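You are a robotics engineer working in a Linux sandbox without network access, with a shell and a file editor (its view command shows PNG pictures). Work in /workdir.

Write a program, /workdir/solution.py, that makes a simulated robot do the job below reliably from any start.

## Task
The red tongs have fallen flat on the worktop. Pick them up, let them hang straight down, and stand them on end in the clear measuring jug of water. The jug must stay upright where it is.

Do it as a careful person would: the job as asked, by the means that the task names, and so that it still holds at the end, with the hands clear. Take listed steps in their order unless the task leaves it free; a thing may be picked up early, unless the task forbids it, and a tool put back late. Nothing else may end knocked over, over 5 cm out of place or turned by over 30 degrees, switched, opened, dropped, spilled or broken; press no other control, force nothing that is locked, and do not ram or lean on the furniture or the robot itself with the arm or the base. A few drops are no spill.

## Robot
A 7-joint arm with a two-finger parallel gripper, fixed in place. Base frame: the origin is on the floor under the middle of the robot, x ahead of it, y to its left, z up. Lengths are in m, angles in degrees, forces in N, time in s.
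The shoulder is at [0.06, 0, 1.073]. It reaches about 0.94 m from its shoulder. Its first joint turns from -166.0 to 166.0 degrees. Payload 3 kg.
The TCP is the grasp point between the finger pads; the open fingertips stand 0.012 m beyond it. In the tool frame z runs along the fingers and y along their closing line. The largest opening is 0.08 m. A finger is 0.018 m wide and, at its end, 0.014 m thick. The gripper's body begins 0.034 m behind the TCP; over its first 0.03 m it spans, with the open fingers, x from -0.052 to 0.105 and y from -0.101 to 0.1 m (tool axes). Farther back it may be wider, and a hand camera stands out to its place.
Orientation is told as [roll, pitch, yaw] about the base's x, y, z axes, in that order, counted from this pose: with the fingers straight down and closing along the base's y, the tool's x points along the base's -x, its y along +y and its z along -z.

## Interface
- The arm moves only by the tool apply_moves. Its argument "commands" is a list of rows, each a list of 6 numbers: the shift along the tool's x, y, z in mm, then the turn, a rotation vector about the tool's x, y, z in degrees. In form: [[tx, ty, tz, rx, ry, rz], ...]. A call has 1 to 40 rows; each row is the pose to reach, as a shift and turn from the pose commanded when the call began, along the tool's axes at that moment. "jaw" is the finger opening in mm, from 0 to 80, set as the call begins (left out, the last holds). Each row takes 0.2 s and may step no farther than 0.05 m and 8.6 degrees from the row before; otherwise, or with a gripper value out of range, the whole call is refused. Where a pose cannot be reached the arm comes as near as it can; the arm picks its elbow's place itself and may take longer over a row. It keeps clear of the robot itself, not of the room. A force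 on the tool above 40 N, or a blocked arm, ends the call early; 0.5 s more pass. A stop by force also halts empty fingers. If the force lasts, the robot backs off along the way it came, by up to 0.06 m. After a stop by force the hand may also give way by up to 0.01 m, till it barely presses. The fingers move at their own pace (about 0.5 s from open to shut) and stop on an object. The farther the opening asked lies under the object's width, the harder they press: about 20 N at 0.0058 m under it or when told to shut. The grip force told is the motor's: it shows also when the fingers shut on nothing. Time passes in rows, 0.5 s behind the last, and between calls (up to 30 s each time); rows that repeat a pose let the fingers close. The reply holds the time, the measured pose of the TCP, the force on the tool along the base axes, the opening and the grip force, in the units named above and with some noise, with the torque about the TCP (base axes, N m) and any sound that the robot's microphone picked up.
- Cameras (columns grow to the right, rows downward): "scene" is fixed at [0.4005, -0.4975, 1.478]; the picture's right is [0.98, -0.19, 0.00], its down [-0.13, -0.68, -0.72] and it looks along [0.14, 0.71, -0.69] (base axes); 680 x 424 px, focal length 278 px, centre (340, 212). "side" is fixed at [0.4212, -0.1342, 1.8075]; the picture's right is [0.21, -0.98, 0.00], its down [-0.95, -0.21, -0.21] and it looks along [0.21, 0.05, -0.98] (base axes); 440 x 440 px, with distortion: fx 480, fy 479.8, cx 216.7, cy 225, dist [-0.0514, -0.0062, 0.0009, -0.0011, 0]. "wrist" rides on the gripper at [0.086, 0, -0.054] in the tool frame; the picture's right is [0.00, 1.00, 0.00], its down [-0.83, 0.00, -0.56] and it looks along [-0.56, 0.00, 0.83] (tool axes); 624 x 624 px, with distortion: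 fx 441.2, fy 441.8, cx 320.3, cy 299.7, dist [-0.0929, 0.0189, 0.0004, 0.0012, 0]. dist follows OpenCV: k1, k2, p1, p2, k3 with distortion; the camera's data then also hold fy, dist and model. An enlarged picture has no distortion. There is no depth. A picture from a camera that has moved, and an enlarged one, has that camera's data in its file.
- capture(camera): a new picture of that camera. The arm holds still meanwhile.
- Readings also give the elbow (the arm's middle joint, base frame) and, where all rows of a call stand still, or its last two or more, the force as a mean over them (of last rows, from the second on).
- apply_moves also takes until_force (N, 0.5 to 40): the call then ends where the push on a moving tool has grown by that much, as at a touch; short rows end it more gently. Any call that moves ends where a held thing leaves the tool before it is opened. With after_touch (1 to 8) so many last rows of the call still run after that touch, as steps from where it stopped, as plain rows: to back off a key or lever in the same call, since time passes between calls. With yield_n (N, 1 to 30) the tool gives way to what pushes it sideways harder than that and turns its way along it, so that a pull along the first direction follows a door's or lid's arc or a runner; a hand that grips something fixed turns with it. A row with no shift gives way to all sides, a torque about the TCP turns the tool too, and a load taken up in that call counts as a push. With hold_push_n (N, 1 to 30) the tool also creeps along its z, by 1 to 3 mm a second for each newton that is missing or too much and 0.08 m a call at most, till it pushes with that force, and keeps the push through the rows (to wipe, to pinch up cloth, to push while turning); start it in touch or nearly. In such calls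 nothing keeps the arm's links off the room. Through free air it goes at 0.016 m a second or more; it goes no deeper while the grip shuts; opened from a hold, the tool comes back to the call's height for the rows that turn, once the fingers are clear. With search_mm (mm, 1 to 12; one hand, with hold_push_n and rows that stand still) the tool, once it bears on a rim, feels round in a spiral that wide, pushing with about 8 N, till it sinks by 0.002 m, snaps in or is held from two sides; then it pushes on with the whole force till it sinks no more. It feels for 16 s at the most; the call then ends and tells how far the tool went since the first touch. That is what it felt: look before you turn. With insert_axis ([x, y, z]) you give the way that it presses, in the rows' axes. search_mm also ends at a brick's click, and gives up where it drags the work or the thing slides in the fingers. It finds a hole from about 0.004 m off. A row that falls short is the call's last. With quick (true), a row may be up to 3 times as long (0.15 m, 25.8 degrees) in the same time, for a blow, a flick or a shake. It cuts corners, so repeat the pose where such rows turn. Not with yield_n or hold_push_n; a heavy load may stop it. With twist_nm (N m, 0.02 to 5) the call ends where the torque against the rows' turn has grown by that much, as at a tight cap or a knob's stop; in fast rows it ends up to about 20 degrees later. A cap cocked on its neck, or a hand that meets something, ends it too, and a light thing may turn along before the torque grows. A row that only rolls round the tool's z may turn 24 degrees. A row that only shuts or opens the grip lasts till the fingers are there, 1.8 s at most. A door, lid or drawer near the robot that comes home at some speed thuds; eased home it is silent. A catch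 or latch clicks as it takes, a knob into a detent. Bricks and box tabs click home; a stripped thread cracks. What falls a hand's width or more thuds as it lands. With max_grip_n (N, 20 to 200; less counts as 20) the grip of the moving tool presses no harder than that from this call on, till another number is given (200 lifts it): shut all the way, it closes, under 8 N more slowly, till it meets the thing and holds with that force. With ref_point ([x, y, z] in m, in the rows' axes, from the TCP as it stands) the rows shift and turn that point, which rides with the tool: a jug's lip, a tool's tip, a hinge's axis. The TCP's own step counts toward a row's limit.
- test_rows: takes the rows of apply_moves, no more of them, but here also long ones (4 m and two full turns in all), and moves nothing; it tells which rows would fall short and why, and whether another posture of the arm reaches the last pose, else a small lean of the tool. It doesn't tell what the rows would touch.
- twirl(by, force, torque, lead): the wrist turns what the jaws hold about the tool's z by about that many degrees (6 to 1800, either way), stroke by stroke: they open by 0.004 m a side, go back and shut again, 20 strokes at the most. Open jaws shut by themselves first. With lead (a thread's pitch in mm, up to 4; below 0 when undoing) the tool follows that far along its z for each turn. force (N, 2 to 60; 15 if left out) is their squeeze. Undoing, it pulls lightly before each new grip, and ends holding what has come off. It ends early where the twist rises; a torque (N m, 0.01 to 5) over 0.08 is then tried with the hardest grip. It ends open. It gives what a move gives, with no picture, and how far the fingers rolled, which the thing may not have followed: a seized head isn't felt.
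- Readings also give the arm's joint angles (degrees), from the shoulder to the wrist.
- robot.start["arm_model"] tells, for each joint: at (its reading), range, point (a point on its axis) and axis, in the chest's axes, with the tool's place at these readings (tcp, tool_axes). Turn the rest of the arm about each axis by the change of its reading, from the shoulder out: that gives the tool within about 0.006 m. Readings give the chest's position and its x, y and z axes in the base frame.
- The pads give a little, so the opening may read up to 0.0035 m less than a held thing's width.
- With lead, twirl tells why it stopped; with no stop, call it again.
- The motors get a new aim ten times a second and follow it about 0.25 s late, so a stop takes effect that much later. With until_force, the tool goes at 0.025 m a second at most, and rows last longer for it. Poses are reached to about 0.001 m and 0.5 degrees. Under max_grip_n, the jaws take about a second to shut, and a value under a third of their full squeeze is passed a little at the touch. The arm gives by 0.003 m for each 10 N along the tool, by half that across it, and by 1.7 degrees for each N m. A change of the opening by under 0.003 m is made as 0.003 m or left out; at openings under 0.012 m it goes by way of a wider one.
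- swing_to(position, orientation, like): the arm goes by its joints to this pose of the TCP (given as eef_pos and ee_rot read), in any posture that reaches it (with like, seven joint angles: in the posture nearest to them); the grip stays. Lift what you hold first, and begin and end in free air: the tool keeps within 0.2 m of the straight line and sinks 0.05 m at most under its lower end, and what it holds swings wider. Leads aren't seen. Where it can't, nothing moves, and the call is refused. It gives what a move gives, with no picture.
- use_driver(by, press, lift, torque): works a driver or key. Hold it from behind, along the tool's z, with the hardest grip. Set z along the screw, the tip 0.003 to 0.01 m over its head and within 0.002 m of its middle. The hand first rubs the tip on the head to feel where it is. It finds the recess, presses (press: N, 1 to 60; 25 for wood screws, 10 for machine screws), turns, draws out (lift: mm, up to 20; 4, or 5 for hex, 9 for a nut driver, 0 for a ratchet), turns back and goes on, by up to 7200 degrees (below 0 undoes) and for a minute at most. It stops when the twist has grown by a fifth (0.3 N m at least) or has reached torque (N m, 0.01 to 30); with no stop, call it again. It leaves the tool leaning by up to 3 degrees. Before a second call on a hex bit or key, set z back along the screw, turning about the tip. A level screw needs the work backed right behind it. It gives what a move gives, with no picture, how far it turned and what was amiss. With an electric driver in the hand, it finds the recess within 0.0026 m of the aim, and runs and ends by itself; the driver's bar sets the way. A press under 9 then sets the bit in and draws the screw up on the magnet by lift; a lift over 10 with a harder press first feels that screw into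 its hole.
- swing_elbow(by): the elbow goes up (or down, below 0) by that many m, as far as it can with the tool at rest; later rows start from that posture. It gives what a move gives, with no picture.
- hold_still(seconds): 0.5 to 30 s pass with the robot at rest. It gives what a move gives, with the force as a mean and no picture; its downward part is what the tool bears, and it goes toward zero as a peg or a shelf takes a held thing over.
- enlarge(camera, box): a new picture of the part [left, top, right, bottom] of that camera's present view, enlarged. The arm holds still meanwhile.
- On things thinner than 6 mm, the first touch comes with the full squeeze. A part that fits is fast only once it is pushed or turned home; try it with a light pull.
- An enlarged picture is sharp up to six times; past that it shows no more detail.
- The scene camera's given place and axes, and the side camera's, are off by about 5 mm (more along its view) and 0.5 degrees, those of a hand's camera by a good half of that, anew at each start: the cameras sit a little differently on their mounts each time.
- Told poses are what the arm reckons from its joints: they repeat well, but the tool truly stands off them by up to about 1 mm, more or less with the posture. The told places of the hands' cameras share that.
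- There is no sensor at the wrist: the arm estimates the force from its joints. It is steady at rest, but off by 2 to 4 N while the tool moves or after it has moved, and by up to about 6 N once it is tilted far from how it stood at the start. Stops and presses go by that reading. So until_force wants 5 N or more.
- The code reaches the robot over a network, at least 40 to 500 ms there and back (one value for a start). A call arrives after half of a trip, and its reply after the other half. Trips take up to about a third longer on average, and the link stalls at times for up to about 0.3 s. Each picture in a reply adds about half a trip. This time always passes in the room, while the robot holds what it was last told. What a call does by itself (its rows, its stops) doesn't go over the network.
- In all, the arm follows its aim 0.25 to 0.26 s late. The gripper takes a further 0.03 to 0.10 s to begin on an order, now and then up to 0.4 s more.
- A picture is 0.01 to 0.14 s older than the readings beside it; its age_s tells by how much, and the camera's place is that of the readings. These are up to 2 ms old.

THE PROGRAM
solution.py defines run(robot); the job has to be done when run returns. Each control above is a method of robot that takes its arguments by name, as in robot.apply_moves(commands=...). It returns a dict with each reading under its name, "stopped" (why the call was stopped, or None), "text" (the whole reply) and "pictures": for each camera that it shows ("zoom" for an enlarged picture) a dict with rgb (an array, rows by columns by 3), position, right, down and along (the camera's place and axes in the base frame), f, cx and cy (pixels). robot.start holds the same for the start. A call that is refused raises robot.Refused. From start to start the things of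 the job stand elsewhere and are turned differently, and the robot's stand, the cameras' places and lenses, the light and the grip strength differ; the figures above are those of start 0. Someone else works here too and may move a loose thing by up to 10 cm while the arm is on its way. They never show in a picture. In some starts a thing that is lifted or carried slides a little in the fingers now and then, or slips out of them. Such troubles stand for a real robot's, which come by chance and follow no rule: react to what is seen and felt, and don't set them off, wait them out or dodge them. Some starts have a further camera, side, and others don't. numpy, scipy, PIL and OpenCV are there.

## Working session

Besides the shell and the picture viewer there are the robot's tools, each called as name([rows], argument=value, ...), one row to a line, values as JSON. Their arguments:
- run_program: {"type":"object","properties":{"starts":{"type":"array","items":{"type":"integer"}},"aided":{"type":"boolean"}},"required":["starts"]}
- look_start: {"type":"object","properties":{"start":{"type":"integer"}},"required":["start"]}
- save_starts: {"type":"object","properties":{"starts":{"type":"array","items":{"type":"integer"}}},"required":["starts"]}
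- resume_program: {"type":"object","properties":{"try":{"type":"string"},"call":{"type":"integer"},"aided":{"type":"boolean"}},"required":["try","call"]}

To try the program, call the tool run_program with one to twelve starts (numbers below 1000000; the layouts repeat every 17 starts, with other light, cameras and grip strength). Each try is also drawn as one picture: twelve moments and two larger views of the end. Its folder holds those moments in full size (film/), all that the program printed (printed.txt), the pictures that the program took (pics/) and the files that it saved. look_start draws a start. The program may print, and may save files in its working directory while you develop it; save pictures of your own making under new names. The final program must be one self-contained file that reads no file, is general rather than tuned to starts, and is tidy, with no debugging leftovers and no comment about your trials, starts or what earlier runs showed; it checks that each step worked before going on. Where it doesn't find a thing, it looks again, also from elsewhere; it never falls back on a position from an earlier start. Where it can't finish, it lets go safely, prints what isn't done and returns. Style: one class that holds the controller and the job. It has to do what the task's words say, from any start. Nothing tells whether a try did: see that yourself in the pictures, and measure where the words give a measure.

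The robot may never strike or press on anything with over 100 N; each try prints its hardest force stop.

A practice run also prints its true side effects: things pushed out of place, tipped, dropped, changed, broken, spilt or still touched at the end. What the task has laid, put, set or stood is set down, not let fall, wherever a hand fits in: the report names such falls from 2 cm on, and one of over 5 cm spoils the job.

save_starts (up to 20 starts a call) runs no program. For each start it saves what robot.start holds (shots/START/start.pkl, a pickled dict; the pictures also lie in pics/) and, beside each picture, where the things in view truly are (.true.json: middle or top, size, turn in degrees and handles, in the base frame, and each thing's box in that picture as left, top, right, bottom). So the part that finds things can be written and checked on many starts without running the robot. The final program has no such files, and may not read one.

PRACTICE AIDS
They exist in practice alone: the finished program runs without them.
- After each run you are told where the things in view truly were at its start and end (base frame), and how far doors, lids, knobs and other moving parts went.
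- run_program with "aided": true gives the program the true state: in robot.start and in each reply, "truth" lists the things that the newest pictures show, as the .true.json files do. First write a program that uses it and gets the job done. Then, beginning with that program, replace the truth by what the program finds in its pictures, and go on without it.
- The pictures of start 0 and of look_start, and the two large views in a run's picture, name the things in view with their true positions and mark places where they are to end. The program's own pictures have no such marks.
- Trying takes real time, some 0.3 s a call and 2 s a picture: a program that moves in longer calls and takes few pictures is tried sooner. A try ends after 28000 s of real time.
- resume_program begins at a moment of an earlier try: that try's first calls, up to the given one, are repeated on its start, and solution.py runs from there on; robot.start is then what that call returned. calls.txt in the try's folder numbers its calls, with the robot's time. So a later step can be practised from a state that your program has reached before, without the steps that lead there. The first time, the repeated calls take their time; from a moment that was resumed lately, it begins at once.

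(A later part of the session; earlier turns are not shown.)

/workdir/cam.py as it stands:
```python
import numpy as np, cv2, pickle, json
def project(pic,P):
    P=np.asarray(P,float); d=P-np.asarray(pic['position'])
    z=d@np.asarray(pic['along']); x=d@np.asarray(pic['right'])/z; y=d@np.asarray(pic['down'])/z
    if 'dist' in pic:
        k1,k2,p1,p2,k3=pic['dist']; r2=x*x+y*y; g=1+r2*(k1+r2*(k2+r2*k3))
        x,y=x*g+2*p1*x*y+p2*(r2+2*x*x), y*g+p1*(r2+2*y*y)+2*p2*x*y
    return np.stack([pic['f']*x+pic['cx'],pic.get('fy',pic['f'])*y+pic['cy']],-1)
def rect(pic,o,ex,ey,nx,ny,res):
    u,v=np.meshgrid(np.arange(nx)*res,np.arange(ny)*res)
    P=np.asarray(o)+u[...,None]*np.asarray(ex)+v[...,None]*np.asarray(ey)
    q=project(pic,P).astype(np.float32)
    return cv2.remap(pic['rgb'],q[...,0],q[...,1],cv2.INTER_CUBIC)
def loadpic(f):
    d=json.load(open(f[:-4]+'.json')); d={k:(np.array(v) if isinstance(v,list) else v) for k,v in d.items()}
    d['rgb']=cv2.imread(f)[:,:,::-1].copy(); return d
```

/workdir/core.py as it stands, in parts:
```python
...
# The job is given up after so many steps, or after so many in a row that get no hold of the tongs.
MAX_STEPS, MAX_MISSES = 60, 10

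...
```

View /workdir/runs/054_start51017/film.png

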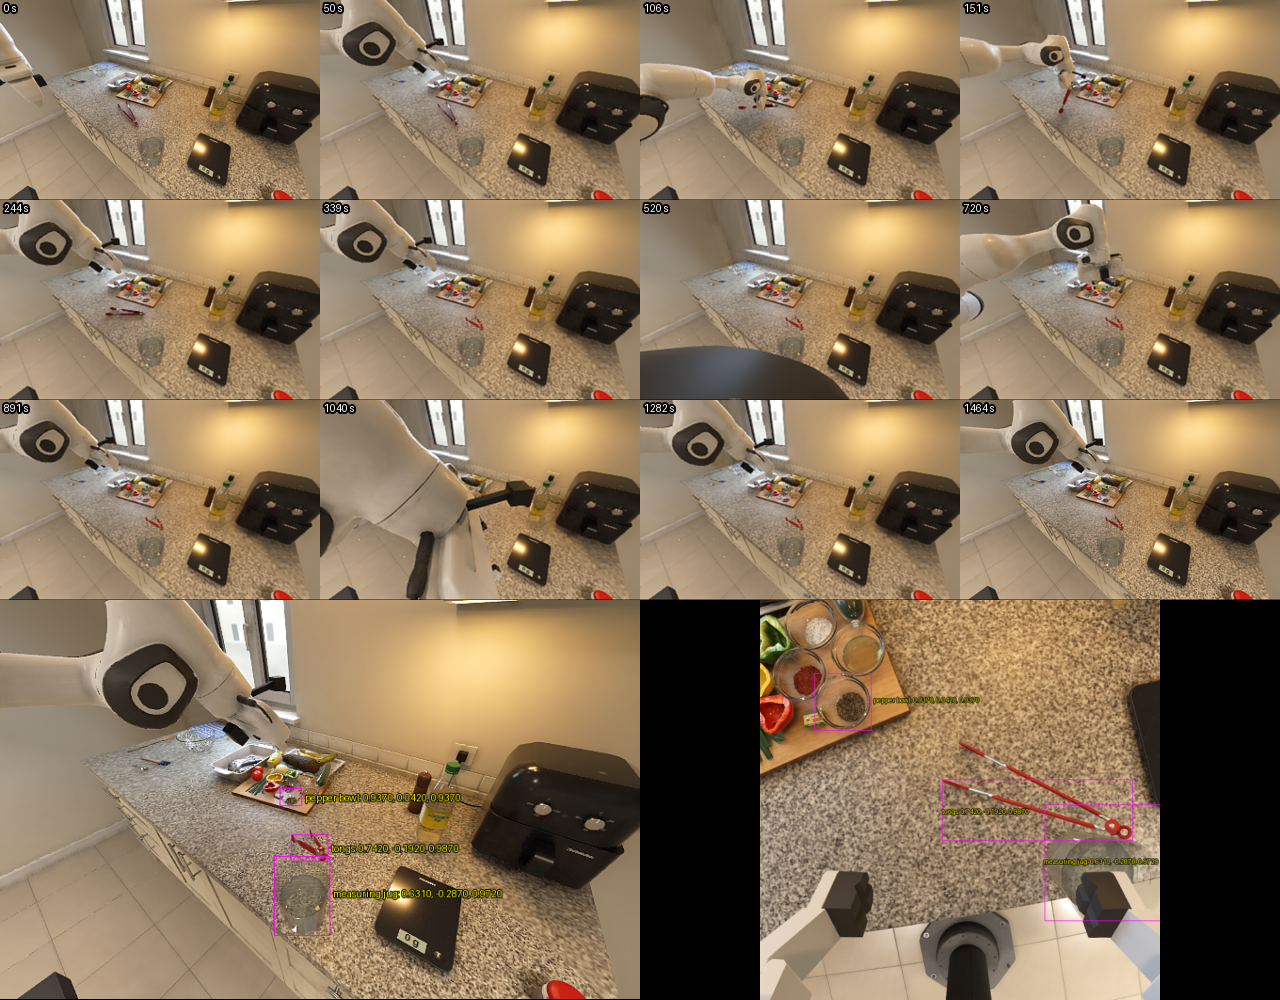

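```bash
cd /workdir; ls runs/054_start51017/pics | grep -c png; ls runs/054_start51017/pics | grep png | sed -n '1,400p' | tr '\n' ' ' | cut -c1-1500; echo; awk 'NR>=150 && NR<=300' runs/054_start51017/calls.txt | cut -c1-110 | grep -n capture | head -40
```

```text
217
000_scene.png 000_side.png 000_wrist.png 007_wrist.png 010_wrist.png 015_wrist.png 018_wrist.png 026_wrist.png 031_wrist.png 034_wrist.png 042_wrist.png 046_wrist.png 053_wrist.png 057_wrist.png 065_wrist.png 069_wrist.png 072_wrist.png 087_wrist.png 091_wrist.png 098_wrist.png 102_wrist.png 105_wrist.png 115_wrist.png 125_wrist.png 128_wrist.png 135_wrist.png 139_wrist.png 142_wrist.png 156_wrist.png 159_wrist.png 166_wrist.png 169_wrist.png 173_wrist.png 185_wrist.png 188_wrist.png 195_wrist.png 198_wrist.png 201_wrist.png 210_wrist.png 214_wrist.png 218_wrist.png 224_wrist.png 227_wrist.png 234_wrist.png 240_wrist.png 243_wrist.png 249_wrist.png 252_wrist.png 256_wrist.png 259_wrist.png 266_wrist.png 272_wrist.png 275_wrist.png 280_wrist.png 284_wrist.png 289_wrist.png 293_wrist.png 296_wrist.png 303_wrist.png 307_wrist.png 313_wrist.png 318_wrist.png 322_wrist.png 328_wrist.png 335_wrist.png 338_wrist.png 343_wrist.png 346_wrist.png 350_wrist.png 354_wrist.png 360_wrist.png 366_wrist.png 369_wrist.png 374_wrist.png 378_wrist.png 381_wrist.png 384_wrist.png 387_wrist.png 394_wrist.png 398_wrist.png 405_wrist.png 408_wrist.png 412_wrist.png 419_wrist.png 425_wrist.png 428_wrist.png 433_wrist.png 436_wrist.png 441_wrist.png 444_wrist.png 450_wrist.png 455_wrist.png 458_wrist.png 464_wrist.png 468_wrist.png 472_wrist.png 476_wrist.png 479_wrist.png 485_wrist.png 490_wrist.png 496_wrist.png 500_wrist.png 504_wrist.png 511_wrist.png 517_wrist.png 520_wrist.png 525_wrist.png 528

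8:157 245.3 s capture
11:160 249.3 s capture
17:166 258.8 s capture
20:169 264.8 s capture
23:172 268.8 s capture
31:180 280.1 s capture
35:184 286.1 s capture
38:187 289.1 s capture
44:193 295.9 s capture
47:196 298.4 s capture
53:202 307.6 s capture
59:208 314.9 s capture
62:211 317.6 s capture
67:216 326.3 s capture
70:219 329.0 s capture
74:223 332.7 s capture
77:226 335.4 s capture
83:232 346.8 s capture
88:237 360.2 s capture
91:240 362.9 s capture
96:245 371.1 s capture
100:249 375.7 s capture
104:253 380.3 s capture
108:257 383.2 s capture
111:260 386.3 s capture
117:266 399.5 s capture
121:270 404.3 s capture
127:276 417.6 s capture
131:280 424.6 s capture
135:284 429.1 s capture
141:290 442.9 s capture
147:296 450.0 s capture
150:299 452.7 s capture
```

```bash
cd /workdir; cat debug.py; echo ------; cat drop.py; echo ------; cat rep.py; echo -----; cat t17.sh; ls *.py *.sh
```

```text
# ---- development logging
import pickle, time, traceback
_log=open('log.txt','w'); _views=[]; _depth=[0]
def L(*a): _log.write('  '*_depth[0]+' '.join(str(x) for x in a)+'\n'); _log.flush()
def _f(x,n=3): return '['+' '.join(f'{v:.{n}f}' for v in np.ravel(x))+']'
class _Proxy:
    def __init__(s,r): s._r=r; s.start={'arm_model':{'point':[[0.06,0,0]]},'chest position':[0,0,1.073],**r.start}; s.Refused=r.Refused; s.truth={}; s.n=0; s.note(r.start)
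    def note(s,r):
        for t in r.get('truth') or []:
            if 'centre' in t and t['name'] in('tongs','measuring jug'):
                o=s.truth.get(t['name'])
                if o and t['name']!='tongs' and np.linalg.norm(np.subtract(o['centre'],t['centre']))>0.0015: L('!!JUG moved',o['centre'],t['centre'],t['tilt'])
                s.truth[t['name']]=t
    def __getattr__(s,k):
        f=getattr(s._r,k)
        def g(**kw):
            s.n+=1
            try: r=f(**kw)
            except s.Refused as e: L('!!REFUSED',k,e); raise
            s.note(r)
            if r.get('stopped'): L('!!STOP',s.n,k,r['stopped'][:90],_f(r['eef_pos']),'F',_f(r['contact_force'],1),'o',r['opening'],kw.get('until_force'))
            return r
        return g
def _state(j):
    r=j.reading; t=j.robot.truth.get('tongs')
    return f"#{j.robot.n} t{r['clock']:.0f} o{1000*r['opening']:.1f} g{r['grip_force']:.0f} p{_f(r['eef_pos'])} q{_f(np.array(r['joint angles'])[[2,3,4,6]],0)}"+(f" T{_f(t['centre'])} y{t['yaw']:.0f} tl{t['tilt']} z{t['foot_top_z'][0]}" if t else '')
def _pose(p): return 'None' if p is None else f"h{_f(p[0],4)} e1{_f(p[1][:,0],2)} e3z{p[1][2,2]:.2f} yaw{bearing(p[1][:,0]):.1f}"
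def _wrap(name,extra=None):
    f=getattr(TongsJob,name)
    def g(j,*a,**k):
        _depth[0]+=1
        try: r=f(j,*a,**k)
        finally: _depth[0]-=1
        L(name,r if isinstance(r,(bool,np.bool_,type(None))) else '',extra(j,r) if extra else '',_state(j)); return r
    setattr(TongsJob,name,g)
def _grip(j,r):
    if j.grip is None: return ''
    h,A=j.grip; return f"a{np.degrees(np.arctan2(A[2,0],-A[0,0])):.1f} s{-1000*h@A[:,0]:.1f} off{-1000*h@A[:,2]:.1f} y{1000*h[1]:.1f} side{np.degrees(A[1,0]):.1f} tips{_f(j.tips())} tilt{np.degrees(np.arccos(min(1,-j.held()[1][2,0]))):.1f}"
_wrap('survey',lambda j,r:f"top{j.top} jug{j.jug}")
for n in('find_tongs','tongs_stayed'): _wrap(n,lambda j,r:_pose(j.tongs))
_wrap('measure_grip',_grip); _wrap('over_jug',lambda j,r:_f(j.jug))
_wrap('plan_shift',lambda j,r:f"along{r[0]} tz{r[1][2,2]:.2f} to{_f(r[2])} spin{r[3]:.0f} lift{r[4]}")
for n in('reach_down','shift_tongs','raise_tongs','bring_near','hang_straight','carry_to','lower_into_jug','stand_in_jug','let_go','back_off','topple','take_upright','lay_down','lift_clear'):
    if hasattr(TongsJob,n): _wrap(n)
_sjaw=TongsJob.set_jaw
def _sj2(j,mm):
    _sjaw(j,mm)
    if mm==PINCH_JAW: L('pinch',_state(j))
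TongsJob.set_jaw=_sj2
_fit=fit_tongs
def fit_tongs(*a):
    r=_fit(*a); L(f'fit {r[3]:.2f} sp{r[2]:.1f} e1z{r[1][2,0]:.2f} e3z{r[1][2,2]:.2f}'); return r
_spot=TongsJob.spot_jug
def _sj(j,*a):
    r=_spot(j,*a)
    if r[1]>0.45 or a[2]<0.2: L('jug?',_f(r[0][:2]),round(float(r[1]),2))
    return r
TongsJob.spot_jug=_sj
_follow=TongsJob.follow
def _fo(j,poses,*a,**k):
    r=_follow(j,poses,*a,**k)
    if not r and not j.reading['stopped']: L('!!SHORT',_f(poses[-1][0]),_state(j),j.reading['joint angles'],[l for l in j.reading['text'].split('\n') if 'reach' in l])
    return r
TongsJob.follow=_fo
_look=TongsJob.look
def _lk(j):
    v=_look(j); _views.append(dict(n=j.robot.n,reading={k:j.reading[k] for k in('eef_pos','ee_rot','opening','grip_force')},mount=list(j.mount),top=j.top,jug=j.jug,truth=dict(j.robot.truth)))
    pickle.dump(_views,open('views.pkl','wb')); return v
TongsJob.look=_lk
def run(robot):
    try: TongsJob(_Proxy(robot)).run()
    except Exception: L(traceback.format_exc()); raise
------

# ---- forced drops (development only)
import os
SCEN=int.from_bytes(os.urandom(2),'big')%len(SCENS); SCEN=SCENS[SCEN]; L('SCEN',SCEN)
_done=[False]
def _drop(j):
    _done[0]=True; L('DROP',SCEN,_state(j)); j.rest(5,jaw=40.0); j.rest(4,jaw=0.0); j.measure_grip(j.look())
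_oj=TongsJob.over_jug
def _oj2(j,tol):
    r=_oj(j,tol)
    if not _done[0] and ((SCEN=='in' and tol==0.025) or (SCEN=='above' and tol==0.012)): _drop(j); return False
    return r
TongsJob.over_jug=_oj2
_ct=TongsJob.carry_to
def _ct2(j,p):
    if not _done[0] and SCEN in('rim','out'):
        d=(j.tips()-p)*(1,1,0); d/=np.linalg.norm(d)
        if _ct(j,p+d*{'rim':0.052,'out':0.085}[SCEN]): _drop(j)
        return False
    if not _done[0] and SCEN=='stand':
        j.go(j.position-0.032*UP,step=0.002,until_force=5); _done[0]=True; j.let_go(); j.back_off(); j.set_jaw(0); return False
    if not _done[0] and SCEN=='lay':
        _done[0]=True; j.lay_down(); j.back_off(); j.set_jaw(0); return False
    return _ct(j,p)
TongsJob.carry_to=_ct2
_gp=TongsJob.good_places
def _gp2(j):
    if SCEN=='near' and not _done[0]:
        rng=np.random.default_rng(); n=60
        spin=rng.uniform(-170,170,n); yaw=bearing(j.tongs[1][:,0])+spin
        m=j.jug+rng.uniform(0.12,0.19,n)[:,None]*heading(rng.uniform(0,360,n))+HALF_THICK*UP; h=m-0.12*heading(yaw)
        P=place(TONGS_POINTS,h,turn('z',(yaw,)))
        c=100*np.maximum(0,0.01-j.on_map(j.room,P).min(-1))+100*np.maximum(0,0.1-level_distance(P,j.jug).min(-1))+10*level_distance(m,j.jug)
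        return spin,h,c
    return _gp(j)
TongsJob.good_places=_gp2
_st=TongsJob.shift_tongs
def _st2(j):
    s=j.slack; _st(j)
    if SCEN=='near' and j.slack>s: _done[0]=True
TongsJob.shift_tongs=_st2
------
import pickle,glob,numpy as np,cv2
from cam import loadpic
from fake import *
def views(run):
    V=pickle.load(open(f'runs/{run}/views.pkl','rb')); files=sorted(glob.glob(f'runs/{run}/pics/*_wrist.png'))[1:]
    return V,files
def replay(run,n):
    V,files=views(run); i=min(range(len(V)),key=lambda i:abs(V[i]['n']-n)); d=V[i]
    job=TongsJob(Fake(int(run.split('start')[1]))); job.mount=d['mount']; job.top=d['top']; job.jug=d['jug']
    job.robot.pic=loadpic(files[i]); job.reading=dict(job.reading,**d['reading']); job.sync(); job.rest=lambda *a,**k:True
    v=job.look(); v['rgb']=np.clip(np.exp(v['log'])-12,0,255).astype(np.uint8); job.look=lambda:v
    return job,v,d
def overlay(v,*poses):
    im=v['rgb'][:,:,::-1].copy()
    for h,A,sp in poses:
        s=(draw_tongs(v,h,A,sp,(0,0,624,624))>0.5).astype(np.uint8)
        cv2.drawContours(im,cv2.findContours(s,cv2.RETR_LIST,1)[0],-1,(0,255,0),1)
    cv2.drawContours(im,cv2.findContours((v['seen']>0).astype(np.uint8),cv2.RETR_LIST,1)[0],-1,(255,255,0),1)
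    return im
-----
(OMP_NUM_THREADS=1 python t17.py 0 > /tmp/a.txt & OMP_NUM_THREADS=1 python t17.py 1 > /tmp/b.txt; wait); cat /tmp/a.txt /tmp/b.txt | grep -v "lean 9[67]"
body.py
cam.py
core.py
core_try.py
core_v1.py
core_v2.py
core_v3.py
core_v4.py
core_v5.py
core_v6.py
data.py
debug.py
drop.py
fake.py
force.py
lib.py
lib2.py
m.py
mont.py
mosaic.py
per.py
pin.py
pin2.py
rep.py
sm.py
solution.py
t1.py
t10.py
t11.py
t12.py
t13.py
t14.py
t15.py
t16.py
t16b.py
t17.py
t17.sh
t18.py
t19.py
t2.py
t20.py
t21.py
t22.py
t23.py
t3.py
t4.py
t5.py
t6.py
t6b.py
t7.py
t8.py
t9.py
t_cal.py
```

```bash
cd /workdir; python - <<'E'
import cv2,numpy as np
d='runs/054_start51017/pics/'
ims=[cv2.resize(cv2.imread(d+f'{n}_wrist.png'),(416,416),interpolation=cv2.INTER_AREA) for n in ('210','214','218','224','227','234')]
cv2.imwrite('/tmp/m1.png',np.vstack([np.hstack(ims[:3]),np.hstack(ims[3:])]))
E
sed -n 205,235p runs/054_start51017/calls.txt | cut -c1-100; cat t17.py; cat fake.py; cat cam.py | head -40
```

```text
205 313.3 s swing_to
206 314.0 s apply_moves
207 314.8 s apply_moves
208 314.9 s capture
209 316.7 s apply_moves
210 317.5 s apply_moves
211 317.6 s capture
212 322.4 s apply_moves
213 324.7 s swing_to
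214 325.5 s apply_moves
215 326.2 s apply_moves
216 326.3 s capture
217 328.2 s apply_moves
218 329.0 s apply_moves
219 329.0 s capture
220 331.1 s swing_to
221 331.9 s apply_moves
222 332.6 s apply_moves
223 332.7 s capture
224 334.6 s apply_moves
225 335.3 s apply_moves
226 335.4 s capture
227 339.4 s apply_moves
228 343.2 s apply_moves
229 345.1 s swing_to
230 345.9 s apply_moves
231 346.7 s apply_moves
232 346.8 s capture
233 356.6 s apply_moves
234 358.6 s swing_to
235 359.3 s apply_moves
import sys,pickle,time
from rep import *
import core
P=pickle.load(open('pairs.pkl','rb'))
P=[p for i,p in enumerate(P) if abs(p[3]-90)>4 or p[4]=='False' or i%8==0]
if not os.path.exists('pairviews.pkl') if (os:=__import__('os')) else 0:
    D=[]
    for run,a,b,tl,ok in P:
        j,va,d=replay(run,a); j,vb,d=replay(run,b)
        keep=lambda v:{k:(np.float16(v[k]) if k in('red','strips','seen') else v[k]) for k in('eye','lens','tool','red','strips','seen')}
        D.append((run,b,tl,ok,j.top,j.jug,[keep(va),keep(vb)],d['truth'].get('tongs')))
    pickle.dump(D,open('pairviews.pkl','wb'))
D=pickle.load(open('pairviews.pkl','rb'))
job=TongsJob(Fake(0)); fits=[]
_fit=core.fit_tongs
def ft(*a):
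    r=_fit(*a); fits.append(r[3]); return r
core.fit_tongs=ft
res=[]
for run,b,tl,ok,top,jug,V,t in D[int(sys.argv[1])::2]:
    V=[{k:(np.float32(x) if k in('red','strips','seen') else x) for k,x in v.items()} for v in V]
    job.top,job.jug=top,jug; fits.clear(); t0=time.time(); p=job.spot_tongs(V); dt=time.time()-t0
    if p is None: print(run,b,tl,ok,'NONE',f'{max(fits,default=0):.2f} dj {level_distance(np.array(t["centre"]),jug):.2f}'); res.append(0); continue
    job.tongs=p; e=np.linalg.norm(job.middle(p)-t['centre']); lean=np.degrees(np.arccos(-p[1][2,0]))
    res.append(max(fits))
    if max(fits)<0.88 or e>0.03 or ok=='False' or abs(lean-abs(tl-90))>7: print(run,b,tl,ok,f'{max(fits):.2f} err {e:.3f} lean {lean:.0f} in {job.in_jug()} dj {level_distance(np.array(t["centre"]),jug):.2f} {dt:.1f}s')
print(len(res),np.mean(res),np.sum(np.array(res)==0))
import numpy as np, pickle
import core
from core import *
from scipy.spatial.transform import Rotation
class Fake:
    def __init__(s,n): s.start=pickle.load(open(f'shots/{n%17}/start.pkl','rb'))
    def capture(s,camera): return {'pictures':{'wrist':s.pic}}
def mkview(job,c):
    job.robot.pic=c['pic']; job.reading=dict(job.reading,eef_pos=c['p'],ee_rot=Rotation.from_matrix(c['R']@FINGERS_DOWN).as_euler('xyz',degrees=True),opening=c['opening'])
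    job.rest=lambda *a,**k:True
    return core.TongsJob.look(job)
import numpy as np, cv2, pickle, json
def project(pic,P):
    P=np.asarray(P,float); d=P-np.asarray(pic['position'])
    z=d@np.asarray(pic['along']); x=d@np.asarray(pic['right'])/z; y=d@np.asarray(pic['down'])/z
    if 'dist' in pic:
        k1,k2,p1,p2,k3=pic['dist']; r2=x*x+y*y; g=1+r2*(k1+r2*(k2+r2*k3))
        x,y=x*g+2*p1*x*y+p2*(r2+2*x*x), y*g+p1*(r2+2*y*y)+2*p2*x*y
    return np.stack([pic['f']*x+pic['cx'],pic.get('fy',pic['f'])*y+pic['cy']],-1)
def rect(pic,o,ex,ey,nx,ny,res):
    u,v=np.meshgrid(np.arange(nx)*res,np.arange(ny)*res)
    P=np.asarray(o)+u[...,None]*np.asarray(ex)+v[...,None]*np.asarray(ey)
    q=project(pic,P).astype(np.float32)
    return cv2.remap(pic['rgb'],q[...,0],q[...,1],cv2.INTER_CUBIC)
def loadpic(f):
    d=json.load(open(f[:-4]+'.json')); d={k:(np.array(v) if isinstance(v,list) else v) for k,v in d.items()}
    d['rgb']=cv2.imread(f)[:,:,::-1].copy(); return d
```

View /tmp/m1.png

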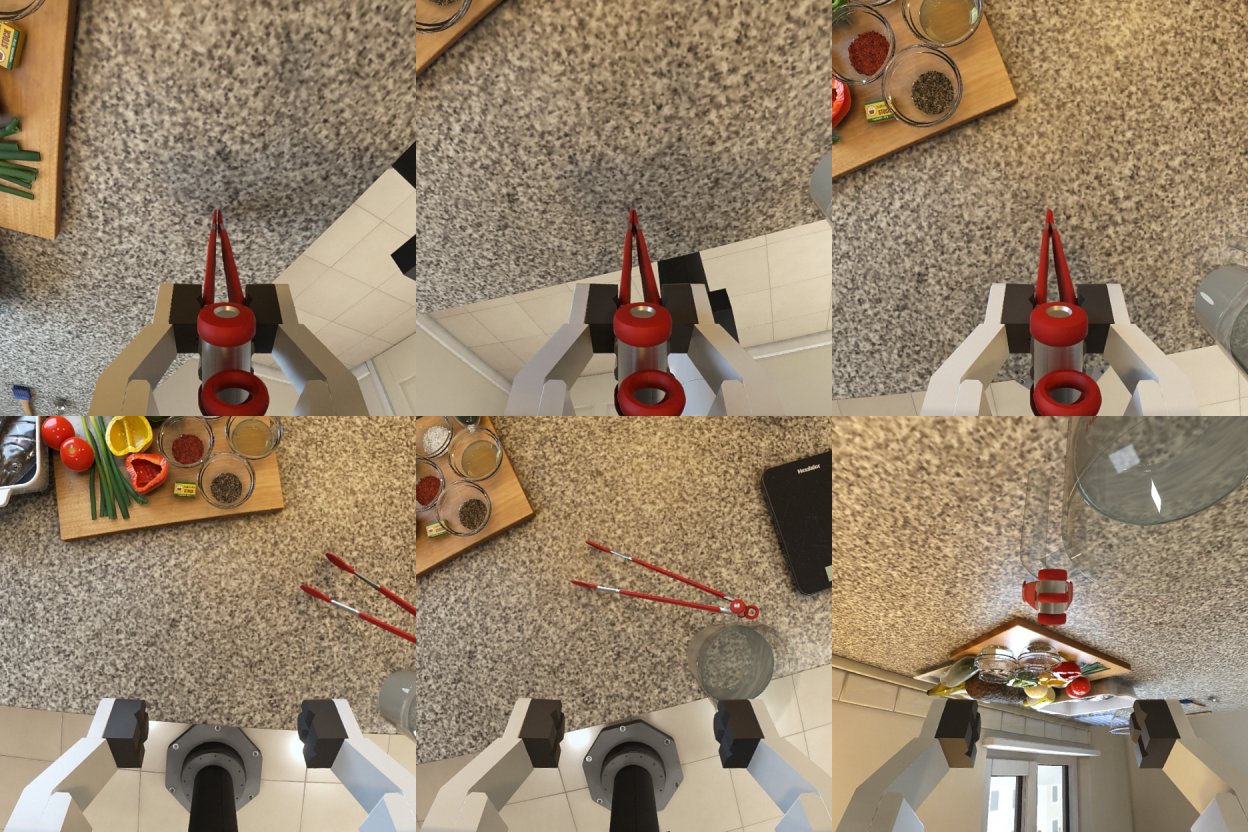

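```bash
cd /workdir; grep -n "upright" core_v4.py core_v5.py | head -20; (sed 's/^MAX_STEPS, MAX_MISSES = 60, 10/MAX_STEPS, MAX_MISSES = 2, 10/' core.py; cat debug.py) > solution.py; cat sm.py
```

```text
core_v4.py:99:    """The turn that leans an upright thing at this azimuth toward the robot."""
core_v4.py:511:        """The tongs in these views, lying flat, on edge, upright or in the jug; None if not there."""
core_v4.py:856:        """Shut the fingers on upright tongs. True if these are felt and seen in them."""
core_v4.py:861:    def take_upright(self):
core_v4.py:881:        """Lift upright tongs to over the rim's height; they lean in where the reach ends."""
core_v4.py:996:        upright, tilt = axes[2, 0] < -0.8, np.degrees(np.arccos(min(1.0, abs(axes[2, 2]))))
core_v4.py:997:        if not upright and tilt > 50:
core_v4.py:999:        elif not upright and (tilt > 6 or self.swing_trouble(hinge, bearing(axes[:, 0])) > 0.002 + self.slack):
core_v4.py:1001:        elif (self.take_upright() if upright else self.raise_tongs()) and self.stand_in_jug():
core_v5.py:101:    """The turn that leans an upright thing at this azimuth toward the robot."""
core_v5.py:529:        """The likeliest poses for tongs that lie flat, lie on edge or stand upright on the worktop."""
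core_v5.py:889:        """Shut the fingers on upright tongs. True if these are felt and seen in them."""
core_v5.py:894:    def take_upright(self):
core_v5.py:915:        """Lift upright tongs until they can hang clear of the rim; they lean in where the reach ends."""
core_v5.py:1031:        upright, tilt = hinge[2] > self.top + LENGTH / 2, np.degrees(np.arccos(min(1.0, abs(axes[2, 2]))))
core_v5.py:1032:        if not upright and tilt > 50:
core_v5.py:1034:        elif not upright and (tilt > 6 or self.swing_trouble(hinge, bearing(axes[:, 0])) > 0.002 + self.slack):
core_v5.py:1036:        elif (self.take_upright() if upright else self.raise_tongs()) and self.stand_in_jug():
import sys,glob,re
for d in sorted(glob.glob(f'runs/{sys.argv[1]}_start*'),key=lambda d:int(d.split('start')[1])):
    L=open(d+'/log.txt').read().split('\n'); out=[]
    for l in L:
        w=l.split()
        if not w: continue
        n=re.search(r'#(\d+)',l); n=n.group(1) if n else ''
        if w[0] in('shift_tongs','topple','lay_down'): out.append(w[0][:5]+'#'+n)
        elif w[0] in('survey',): out.append('survey'+w[1][0])
        elif w[0] in('raise_tongs','take_upright','stand_in_jug'): out.append(w[0][:5]+w[1][0]+'#'+n)
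        elif w[0] in('find_tongs','measure_grip','bring_near','hang_straight','carry_to','lower_into_jug','over_jug','reach_down') and w[1]!='True': out.append(f'{w[0][:7]}{w[1][0]}#{n}')
        elif w[0].startswith('!!'):
            if 'as much as was asked' in l and l.rstrip().endswith(' 5'): continue
            out.append(w[0]+(w[1]+('(left)' if 'left the tool' in l else '(force)' if 'force' in l else '(?)') if w[0]=='!!STOP' else n))
        elif w[0]=='Traceback': out.append('CRASH')
    hs=[re.search(r'tilt([\d.]+)',L[i-1]) for i,l in enumerate(L) if l.strip().startswith('hang_straight True')]
    last=[l for l in L if l.startswith('find_tongs')]
    tl=re.search(r'tl(\d+)',last[-1]) if last else None; e=re.search(r'e1\[(.*?)\]',last[-1]) if last else None
    import math
    print(d.split('start')[1],' '.join(out),'| hang',[h.group(1) for h in hs if h],'tl',tl and abs(int(tl.group(1))-90),'seen',e and round(math.degrees(math.asin(min(1,math.hypot(*map(float,e.group(1).split()[:2])))))))
```

resume_program(try="054_start51017", call=219, aided=true)

```text
start 51017: the program ran to its end; ended at 698 s after 244 calls; force stops 0; side effects: none; picture: runs/055_start51017/film.png
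truly, at the start (base frame, m): tongs middle [0.751, 0.059, 0.915], turned 71.0 degrees
truly, at the end (base frame, m): tongs middle [0.742, -0.192, 0.987], turned 55.0 degrees; measuring jug middle [0.631, -0.287, 0.972], turned 4.0 degrees
truly, parts that move: kitchen scale tare button slides from 0 (shut) to 2 (open) mm: -0 at the start, -0 to -0 on the way, -0 at the end; top pan unit pan drawer slides from 0 (shut) to 475 (open) mm: 0 at the start, 0 to 0 on the way, 0 at the end; dial turns from 0 (shut) to 355 (open) degrees: 0 at the start, 0 to 0 on the way, 0 at the end
Not done: the tongs don't stand in the jug.
```

```bash
cd /workdir; cp core_v6.py solution.py; grep -v "jug?" runs/055_start51017/log.txt | cut -c1-230
```

```text
  fit 0.74 sp6.2 e1z0.00 e3z1.00
  fit 0.75 sp6.2 e1z0.00 e3z1.00
  fit 0.47 sp6.2 e1z-0.03 e3z0.00
  fit 0.48 sp6.2 e1z-0.06 e3z0.00
  fit 0.30 sp6.2 e1z-1.00 e3z0.00
  fit 0.60 sp6.2 e1z-0.99 e3z-0.05
  fit 0.58 sp6.2 e1z-0.99 e3z-0.05
  fit 0.65 sp6.2 e1z0.00 e3z1.00
  fit 0.65 sp6.2 e1z0.00 e3z1.00
  fit 0.51 sp6.2 e1z-0.04 e3z0.00
  fit 0.56 sp6.2 e1z-0.16 e3z0.00
  fit 0.55 sp6.2 e1z-0.99 e3z0.00
  fit 0.55 sp6.2 e1z-0.98 e3z0.00
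  fit 0.55 sp6.2 e1z-0.85 e3z-0.15
  fit 0.57 sp6.2 e1z-0.81 e3z-0.15
  fit 0.44 sp6.2 e1z0.00 e3z1.00
  fit 0.59 sp6.2 e1z0.18 e3z0.00
  fit 0.59 sp6.2 e1z0.19 e3z0.00
    fit 0.36 sp6.2 e1z0.15 e3z0.99
    fit 0.45 sp6.2 e1z-0.03 e3z0.07
    fit 0.49 sp6.2 e1z-1.00 e3z0.03
    fit 0.51 sp6.2 e1z-1.00 e3z0.04
    fit 0.48 sp6.2 e1z-0.99 e3z-0.02
    fit 0.52 sp6.2 e1z-1.00 e3z-0.03
  find_tongs False None #29 t370 o80.0 g0 p[0.642 -0.286 1.287] q[-12 102 -0 -180] T[0.742 -0.192 0.987] y55 tl33 z0.9
survey False top0.8997491507915188 jug[ 0.6167002  -0.28842838  0.89974915] #29 t370 o80.0 g0 p[0.642 -0.286 1.287] q[-12 102 -0 -180] T[0.742 -0.192 0.987] y55 tl33 z0.9
  fit 0.80 sp6.2 e1z0.00 e3z1.00
  fit 0.80 sp6.2 e1z0.00 e3z1.00
  fit 0.50 sp6.2 e1z-0.16 e3z-0.00
  fit 0.51 sp6.2 e1z-0.33 e3z-0.00
  fit 0.51 sp6.2 e1z-0.92 e3z0.03
  fit 0.51 sp6.2 e1z-0.92 e3z0.03
  fit 0.35 sp6.2 e1z0.00 e3z1.00
  fit 0.65 sp6.2 e1z-0.20 e3z0.00
  fit 0.66 sp6.2 e1z-0.33 e3z0.00
  fit 0.61 sp6.2 e1z-1.00 e3z0.00
  fit 0.61 sp6.2 e1z-1.00 e3z0.00
  fit 0.39 sp6.2 e1z0.00 e3z1.00
  fit 0.62 sp6.2 e1z0.13 e3z0.00
  fit 0.63 sp6.2 e1z0.16 e3z0.00
  fit 0.65 sp6.2 e1z-1.00 e3z0.00
  fit 0.66 sp6.2 e1z-1.00 e3z0.00
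    fit 0.59 sp6.2 e1z-0.12 e3z0.99
    fit 0.78 sp6.2 e1z-0.34 e3z0.94
    fit 0.51 sp6.2 e1z-0.06 e3z0.16
    fit 0.52 sp6.2 e1z-0.20 e3z0.14
    fit 0.42 sp6.2 e1z-0.98 e3z-0.10
  find_tongs True h[0.6901 -0.3136 1.0165] e1[0.49 0.81 -0.34] e3z0.94 yaw58.9 #71 t435 o80.0 g0 p[0.668 -0.084 1.287] q[-18 110 -4 -177] T[0.742 -0.192 0.987] y55 tl33 z0.9
survey True top0.9011528023293406 jug[ 0.61567665 -0.28855118  0.9011528 ] #71 t435 o80.0 g0 p[0.668 -0.084 1.287] q[-18 110 -4 -177] T[0.742 -0.192 0.987] y55 tl33 z0.9
  plan_shift  along0.05 tz-0.56 to[0.766 -0.062 0.916] spin60 lift0.04 #71 t435 o80.0 g0 p[0.668 -0.084 1.287] q[-18 110 -4 -177] T[0.742 -0.192 0.987] y55 tl33 z0.9
      fit 0.78 sp6.2 e1z-0.34 e3z0.94
    tongs_stayed False h[0.6815 -0.3017 1.0141] e1[0.53 0.78 -0.34] e3z0.94 yaw55.7 #77 t448 o55.9 g0 p[0.715 -0.273 1.160] q[-38 53 -27 -80] T[0.742 -0.192 0.987] y55 tl33 z0.9
  reach_down False  #77 t448 o55.9 g0 p[0.715 -0.273 1.160] q[-38 53 -27 -80] T[0.742 -0.192 0.987] y55 tl33 z0.9
shift_tongs None  #77 t448 o55.9 g0 p[0.715 -0.273 1.160] q[-38 53 -27 -80] T[0.742 -0.192 0.987] y55 tl33 z0.9
back_off None  #78 t449 o55.9 g0 p[0.709 -0.212 1.200] q[-38 50 -28 -80] T[0.742 -0.192 0.987] y55 tl33 z0.9
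  fit 0.39 sp6.2 e1z0.04 e3z1.00
  fit 0.47 sp6.2 e1z0.01 e3z0.11
  fit 0.48 sp6.2 e1z-0.07 e3z0.09
  fit 0.38 sp6.2 e1z-1.00 e3z0.06
  fit 0.49 sp6.2 e1z-0.99 e3z-0.06
  fit 0.52 sp6.2 e1z-1.00 e3z-0.06
find_tongs False None #86 t458 o55.9 g0 p[0.690 -0.087 1.287] q[-1 105 -0 -180] T[0.742 -0.192 0.987] y55 tl33 z0.9
  fit 0.75 sp6.2 e1z0.00 e3z1.00
  fit 0.75 sp6.2 e1z0.00 e3z1.00
  fit 0.38 sp6.2 e1z0.03 e3z0.00
  fit 0.33 sp6.2 e1z-1.00 e3z0.00
  fit 0.62 sp6.2 e1z-0.99 e3z-0.05
  fit 0.53 sp6.2 e1z-0.99 e3z-0.05
  fit 0.64 sp6.2 e1z0.00 e3z1.00
  fit 0.64 sp6.2 e1z0.00 e3z1.00
  fit 0.49 sp6.2 e1z-0.05 e3z0.00
  fit 0.53 sp6.2 e1z-0.15 e3z0.00
  fit 0.43 sp6.2 e1z-0.99 e3z0.00
  fit 0.54 sp6.2 e1z-0.85 e3z-0.15
  fit 0.57 sp6.2 e1z-0.78 e3z-0.15
  fit 0.45 sp6.2 e1z0.00 e3z1.00
  fit 0.46 sp6.2 e1z0.00 e3z1.00
  fit 0.62 sp6.2 e1z-0.02 e3z0.00
  fit 0.63 sp6.2 e1z-0.06 e3z0.00
    fit 0.35 sp6.2 e1z0.12 e3z0.99
    fit 0.43 sp6.2 e1z0.00 e3z0.07
    fit 0.49 sp6.2 e1z-1.00 e3z-0.03
    fit 0.51 sp6.2 e1z-1.00 e3z-0.03
    fit 0.48 sp6.2 e1z-0.99 e3z-0.02
    fit 0.52 sp6.2 e1z-1.00 e3z-0.03
  find_tongs False None #115 t503 o80.0 g0 p[0.643 -0.287 1.288] q[-16 102 -1 -180] T[0.742 -0.192 0.987] y55 tl33 z0.9
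survey False top0.9003076919430856 jug[ 0.61635953 -0.28852465  0.90030769] #115 t503 o80.0 g0 p[0.643 -0.287 1.288] q[-16 102 -1 -180] T[0.742 -0.192 0.987] y55 tl33 z0.9
  fit 0.80 sp6.2 e1z0.00 e3z1.00
  fit 0.80 sp6.2 e1z0.00 e3z1.00
  fit 0.51 sp6.2 e1z-0.32 e3z-0.00
  fit 0.50 sp6.2 e1z-0.32 e3z-0.00
  fit 0.48 sp6.2 e1z-0.92 e3z0.03
  fit 0.48 sp6.2 e1z-0.92 e3z0.03
  fit 0.32 sp6.2 e1z0.00 e3z1.00
  fit 0.68 sp6.2 e1z-0.24 e3z0.00
  fit 0.69 sp6.2 e1z-0.32 e3z0.00
  fit 0.60 sp6.2 e1z-1.00 e3z0.00
  fit 0.60 sp6.2 e1z-1.00 e3z0.00
  fit 0.65 sp6.2 e1z-0.97 e3z-0.22
  fit 0.65 sp6.2 e1z-0.97 e3z-0.22
  fit 0.39 sp6.2 e1z0.00 e3z1.00
  fit 0.62 sp6.2 e1z0.15 e3z0.00
  fit 0.63 sp6.2 e1z0.17 e3z0.00
  fit 0.65 sp6.2 e1z-1.00 e3z0.00
  fit 0.65 sp6.2 e1z-1.00 e3z0.00
    fit 0.58 sp6.2 e1z-0.13 e3z0.99
    fit 0.86 sp6.2 e1z-0.42 e3z0.91
    fit 0.50 sp6.2 e1z0.03 e3z0.16
    fit 0.53 sp6.2 e1z-0.13 e3z0.13
    fit 0.43 sp6.2 e1z-0.99 e3z-0.09
  find_tongs True h[0.6908 -0.3037 1.0334] e1[0.49 0.77 -0.42] e3z0.91 yaw57.4 #156 t566 o80.0 g0 p[0.669 -0.086 1.288] q[-18 109 -4 -177] T[0.742 -0.192 0.987] y55 tl33 z0.9
survey True top0.9007767547920548 jug[ 0.61707104 -0.28997912  0.90077675] #156 t566 o80.0 g0 p[0.669 -0.086 1.288] q[-18 109 -4 -177] T[0.742 -0.192 0.987] y55 tl33 z0.9
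    fit 0.29 sp6.2 e1z-0.42 e3z0.91
  tongs_stayed False h[0.6908 -0.3037 1.0334] e1[0.49 0.77 -0.42] e3z0.91 yaw57.4 #162 t576 o55.9 g0 p[0.667 -0.340 1.109] q[22 79 26 -100] T[0.742 -0.192 0.987] y55 tl33 z0.9
take_upright False  #162 t576 o55.9 g0 p[0.667 -0.340 1.109] q[22 79 26 -100] T[0.742 -0.192 0.987] y55 tl33 z0.9
back_off None  #163 t578 o55.9 g0 p[0.645 -0.374 1.165] q[21 69 25 -98] T[0.742 -0.192 0.987] y55 tl33 z0.9
  fit 0.43 sp6.2 e1z-0.05 e3z0.98
  fit 0.46 sp6.2 e1z-0.03 e3z0.09
  fit 0.46 sp6.2 e1z-0.11 e3z0.08
  fit 0.39 sp6.2 e1z-1.00 e3z0.05
  fit 0.50 sp6.2 e1z-0.99 e3z-0.05
  fit 0.52 sp6.2 e1z-0.99 e3z-0.05
find_tongs False None #171 t586 o55.9 g0 p[0.695 -0.090 1.289] q[5 103 0 -180] T[0.742 -0.192 0.987] y55 tl33 z0.9
  fit 0.75 sp6.2 e1z0.00 e3z1.00
  fit 0.76 sp6.2 e1z0.00 e3z1.00
  fit 0.46 sp6.2 e1z0.00 e3z0.00
  fit 0.48 sp6.2 e1z-0.15 e3z0.00
  fit 0.33 sp6.2 e1z-1.00 e3z0.00
  fit 0.54 sp6.2 e1z-0.99 e3z-0.05
  fit 0.44 sp6.2 e1z-0.99 e3z-0.05
  fit 0.65 sp6.2 e1z0.00 e3z1.00
  fit 0.65 sp6.2 e1z0.00 e3z1.00
  fit 0.50 sp6.2 e1z-0.05 e3z0.00
  fit 0.54 sp6.2 e1z-0.13 e3z0.00
  fit 0.54 sp6.2 e1z-0.99 e3z0.00
  fit 0.54 sp6.2 e1z-0.98 e3z0.00
  fit 0.54 sp6.2 e1z-0.86 e3z-0.15
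  fit 0.57 sp6.2 e1z-0.80 e3z-0.15
  fit 0.44 sp6.2 e1z0.00 e3z1.00
  fit 0.58 sp6.2 e1z0.14 e3z0.00
  fit 0.59 sp6.2 e1z0.14 e3z0.00
    fit 0.40 sp6.2 e1z0.01 e3z1.00
    fit 0.46 sp6.2 e1z-0.08 e3z0.08
    fit 0.46 sp6.2 e1z-0.22 e3z0.06
    fit 0.36 sp6.2 e1z-1.00 e3z0.03
    fit 0.49 sp6.2 e1z-0.99 e3z-0.03
    fit 0.52 sp6.2 e1z-1.00 e3z-0.04
  find_tongs False None #200 t633 o80.0 g0 p[0.641 -0.287 1.288] q[-9 103 -0 -180] T[0.742 -0.192 0.987] y55 tl33 z0.9
survey False top0.90057024232197 jug[ 0.61484974 -0.28906096  0.90057024] #200 t633 o80.0 g0 p[0.641 -0.287 1.288] q[-9 103 -0 -180] T[0.742 -0.192 0.987] y55 tl33 z0.9
  fit 0.80 sp6.2 e1z0.00 e3z1.00
  fit 0.80 sp6.2 e1z0.00 e3z1.00
  fit 0.51 sp6.2 e1z-0.15 e3z-0.00
  fit 0.51 sp6.2 e1z-0.31 e3z-0.00
  fit 0.51 sp6.2 e1z-0.92 e3z0.03
  fit 0.50 sp6.2 e1z-0.92 e3z0.03
  fit 0.38 sp6.2 e1z0.00 e3z1.00
  fit 0.65 sp6.2 e1z-0.24 e3z0.00
  fit 0.67 sp6.2 e1z-0.30 e3z0.00
  fit 0.62 sp6.2 e1z-1.00 e3z0.00
  fit 0.62 sp6.2 e1z-1.00 e3z0.00
  fit 0.39 sp6.2 e1z0.00 e3z1.00
  fit 0.62 sp6.2 e1z0.15 e3z0.00
  fit 0.63 sp6.2 e1z0.21 e3z0.00
  fit 0.64 sp6.2 e1z-1.00 e3z0.00
  fit 0.63 sp6.2 e1z-1.00 e3z0.00
    fit 0.66 sp6.2 e1z-0.19 e3z0.98
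    fit 0.87 sp6.2 e1z-0.44 e3z0.90
    fit 0.50 sp6.2 e1z-0.03 e3z0.16
    fit 0.52 sp6.2 e1z-0.13 e3z0.13
    fit 0.43 sp6.2 e1z-0.98 e3z-0.09
  find_tongs True h[0.6910 -0.3018 1.0363] e1[0.49 0.76 -0.44] e3z0.90 yaw57.1 #244 t698 o80.0 g0 p[0.669 -0.085 1.288] q[-17 109 -4 -178] T[0.742 -0.192 0.987] y55 tl33 z0.9
survey True top0.9008679910928842 jug[ 0.61568725 -0.2892069   0.90086799] #244 t698 o80.0 g0 p[0.669 -0.085 1.288] q[-17 109 -4 -178] T[0.742 -0.192 0.987] y55 tl33 z0.9
```

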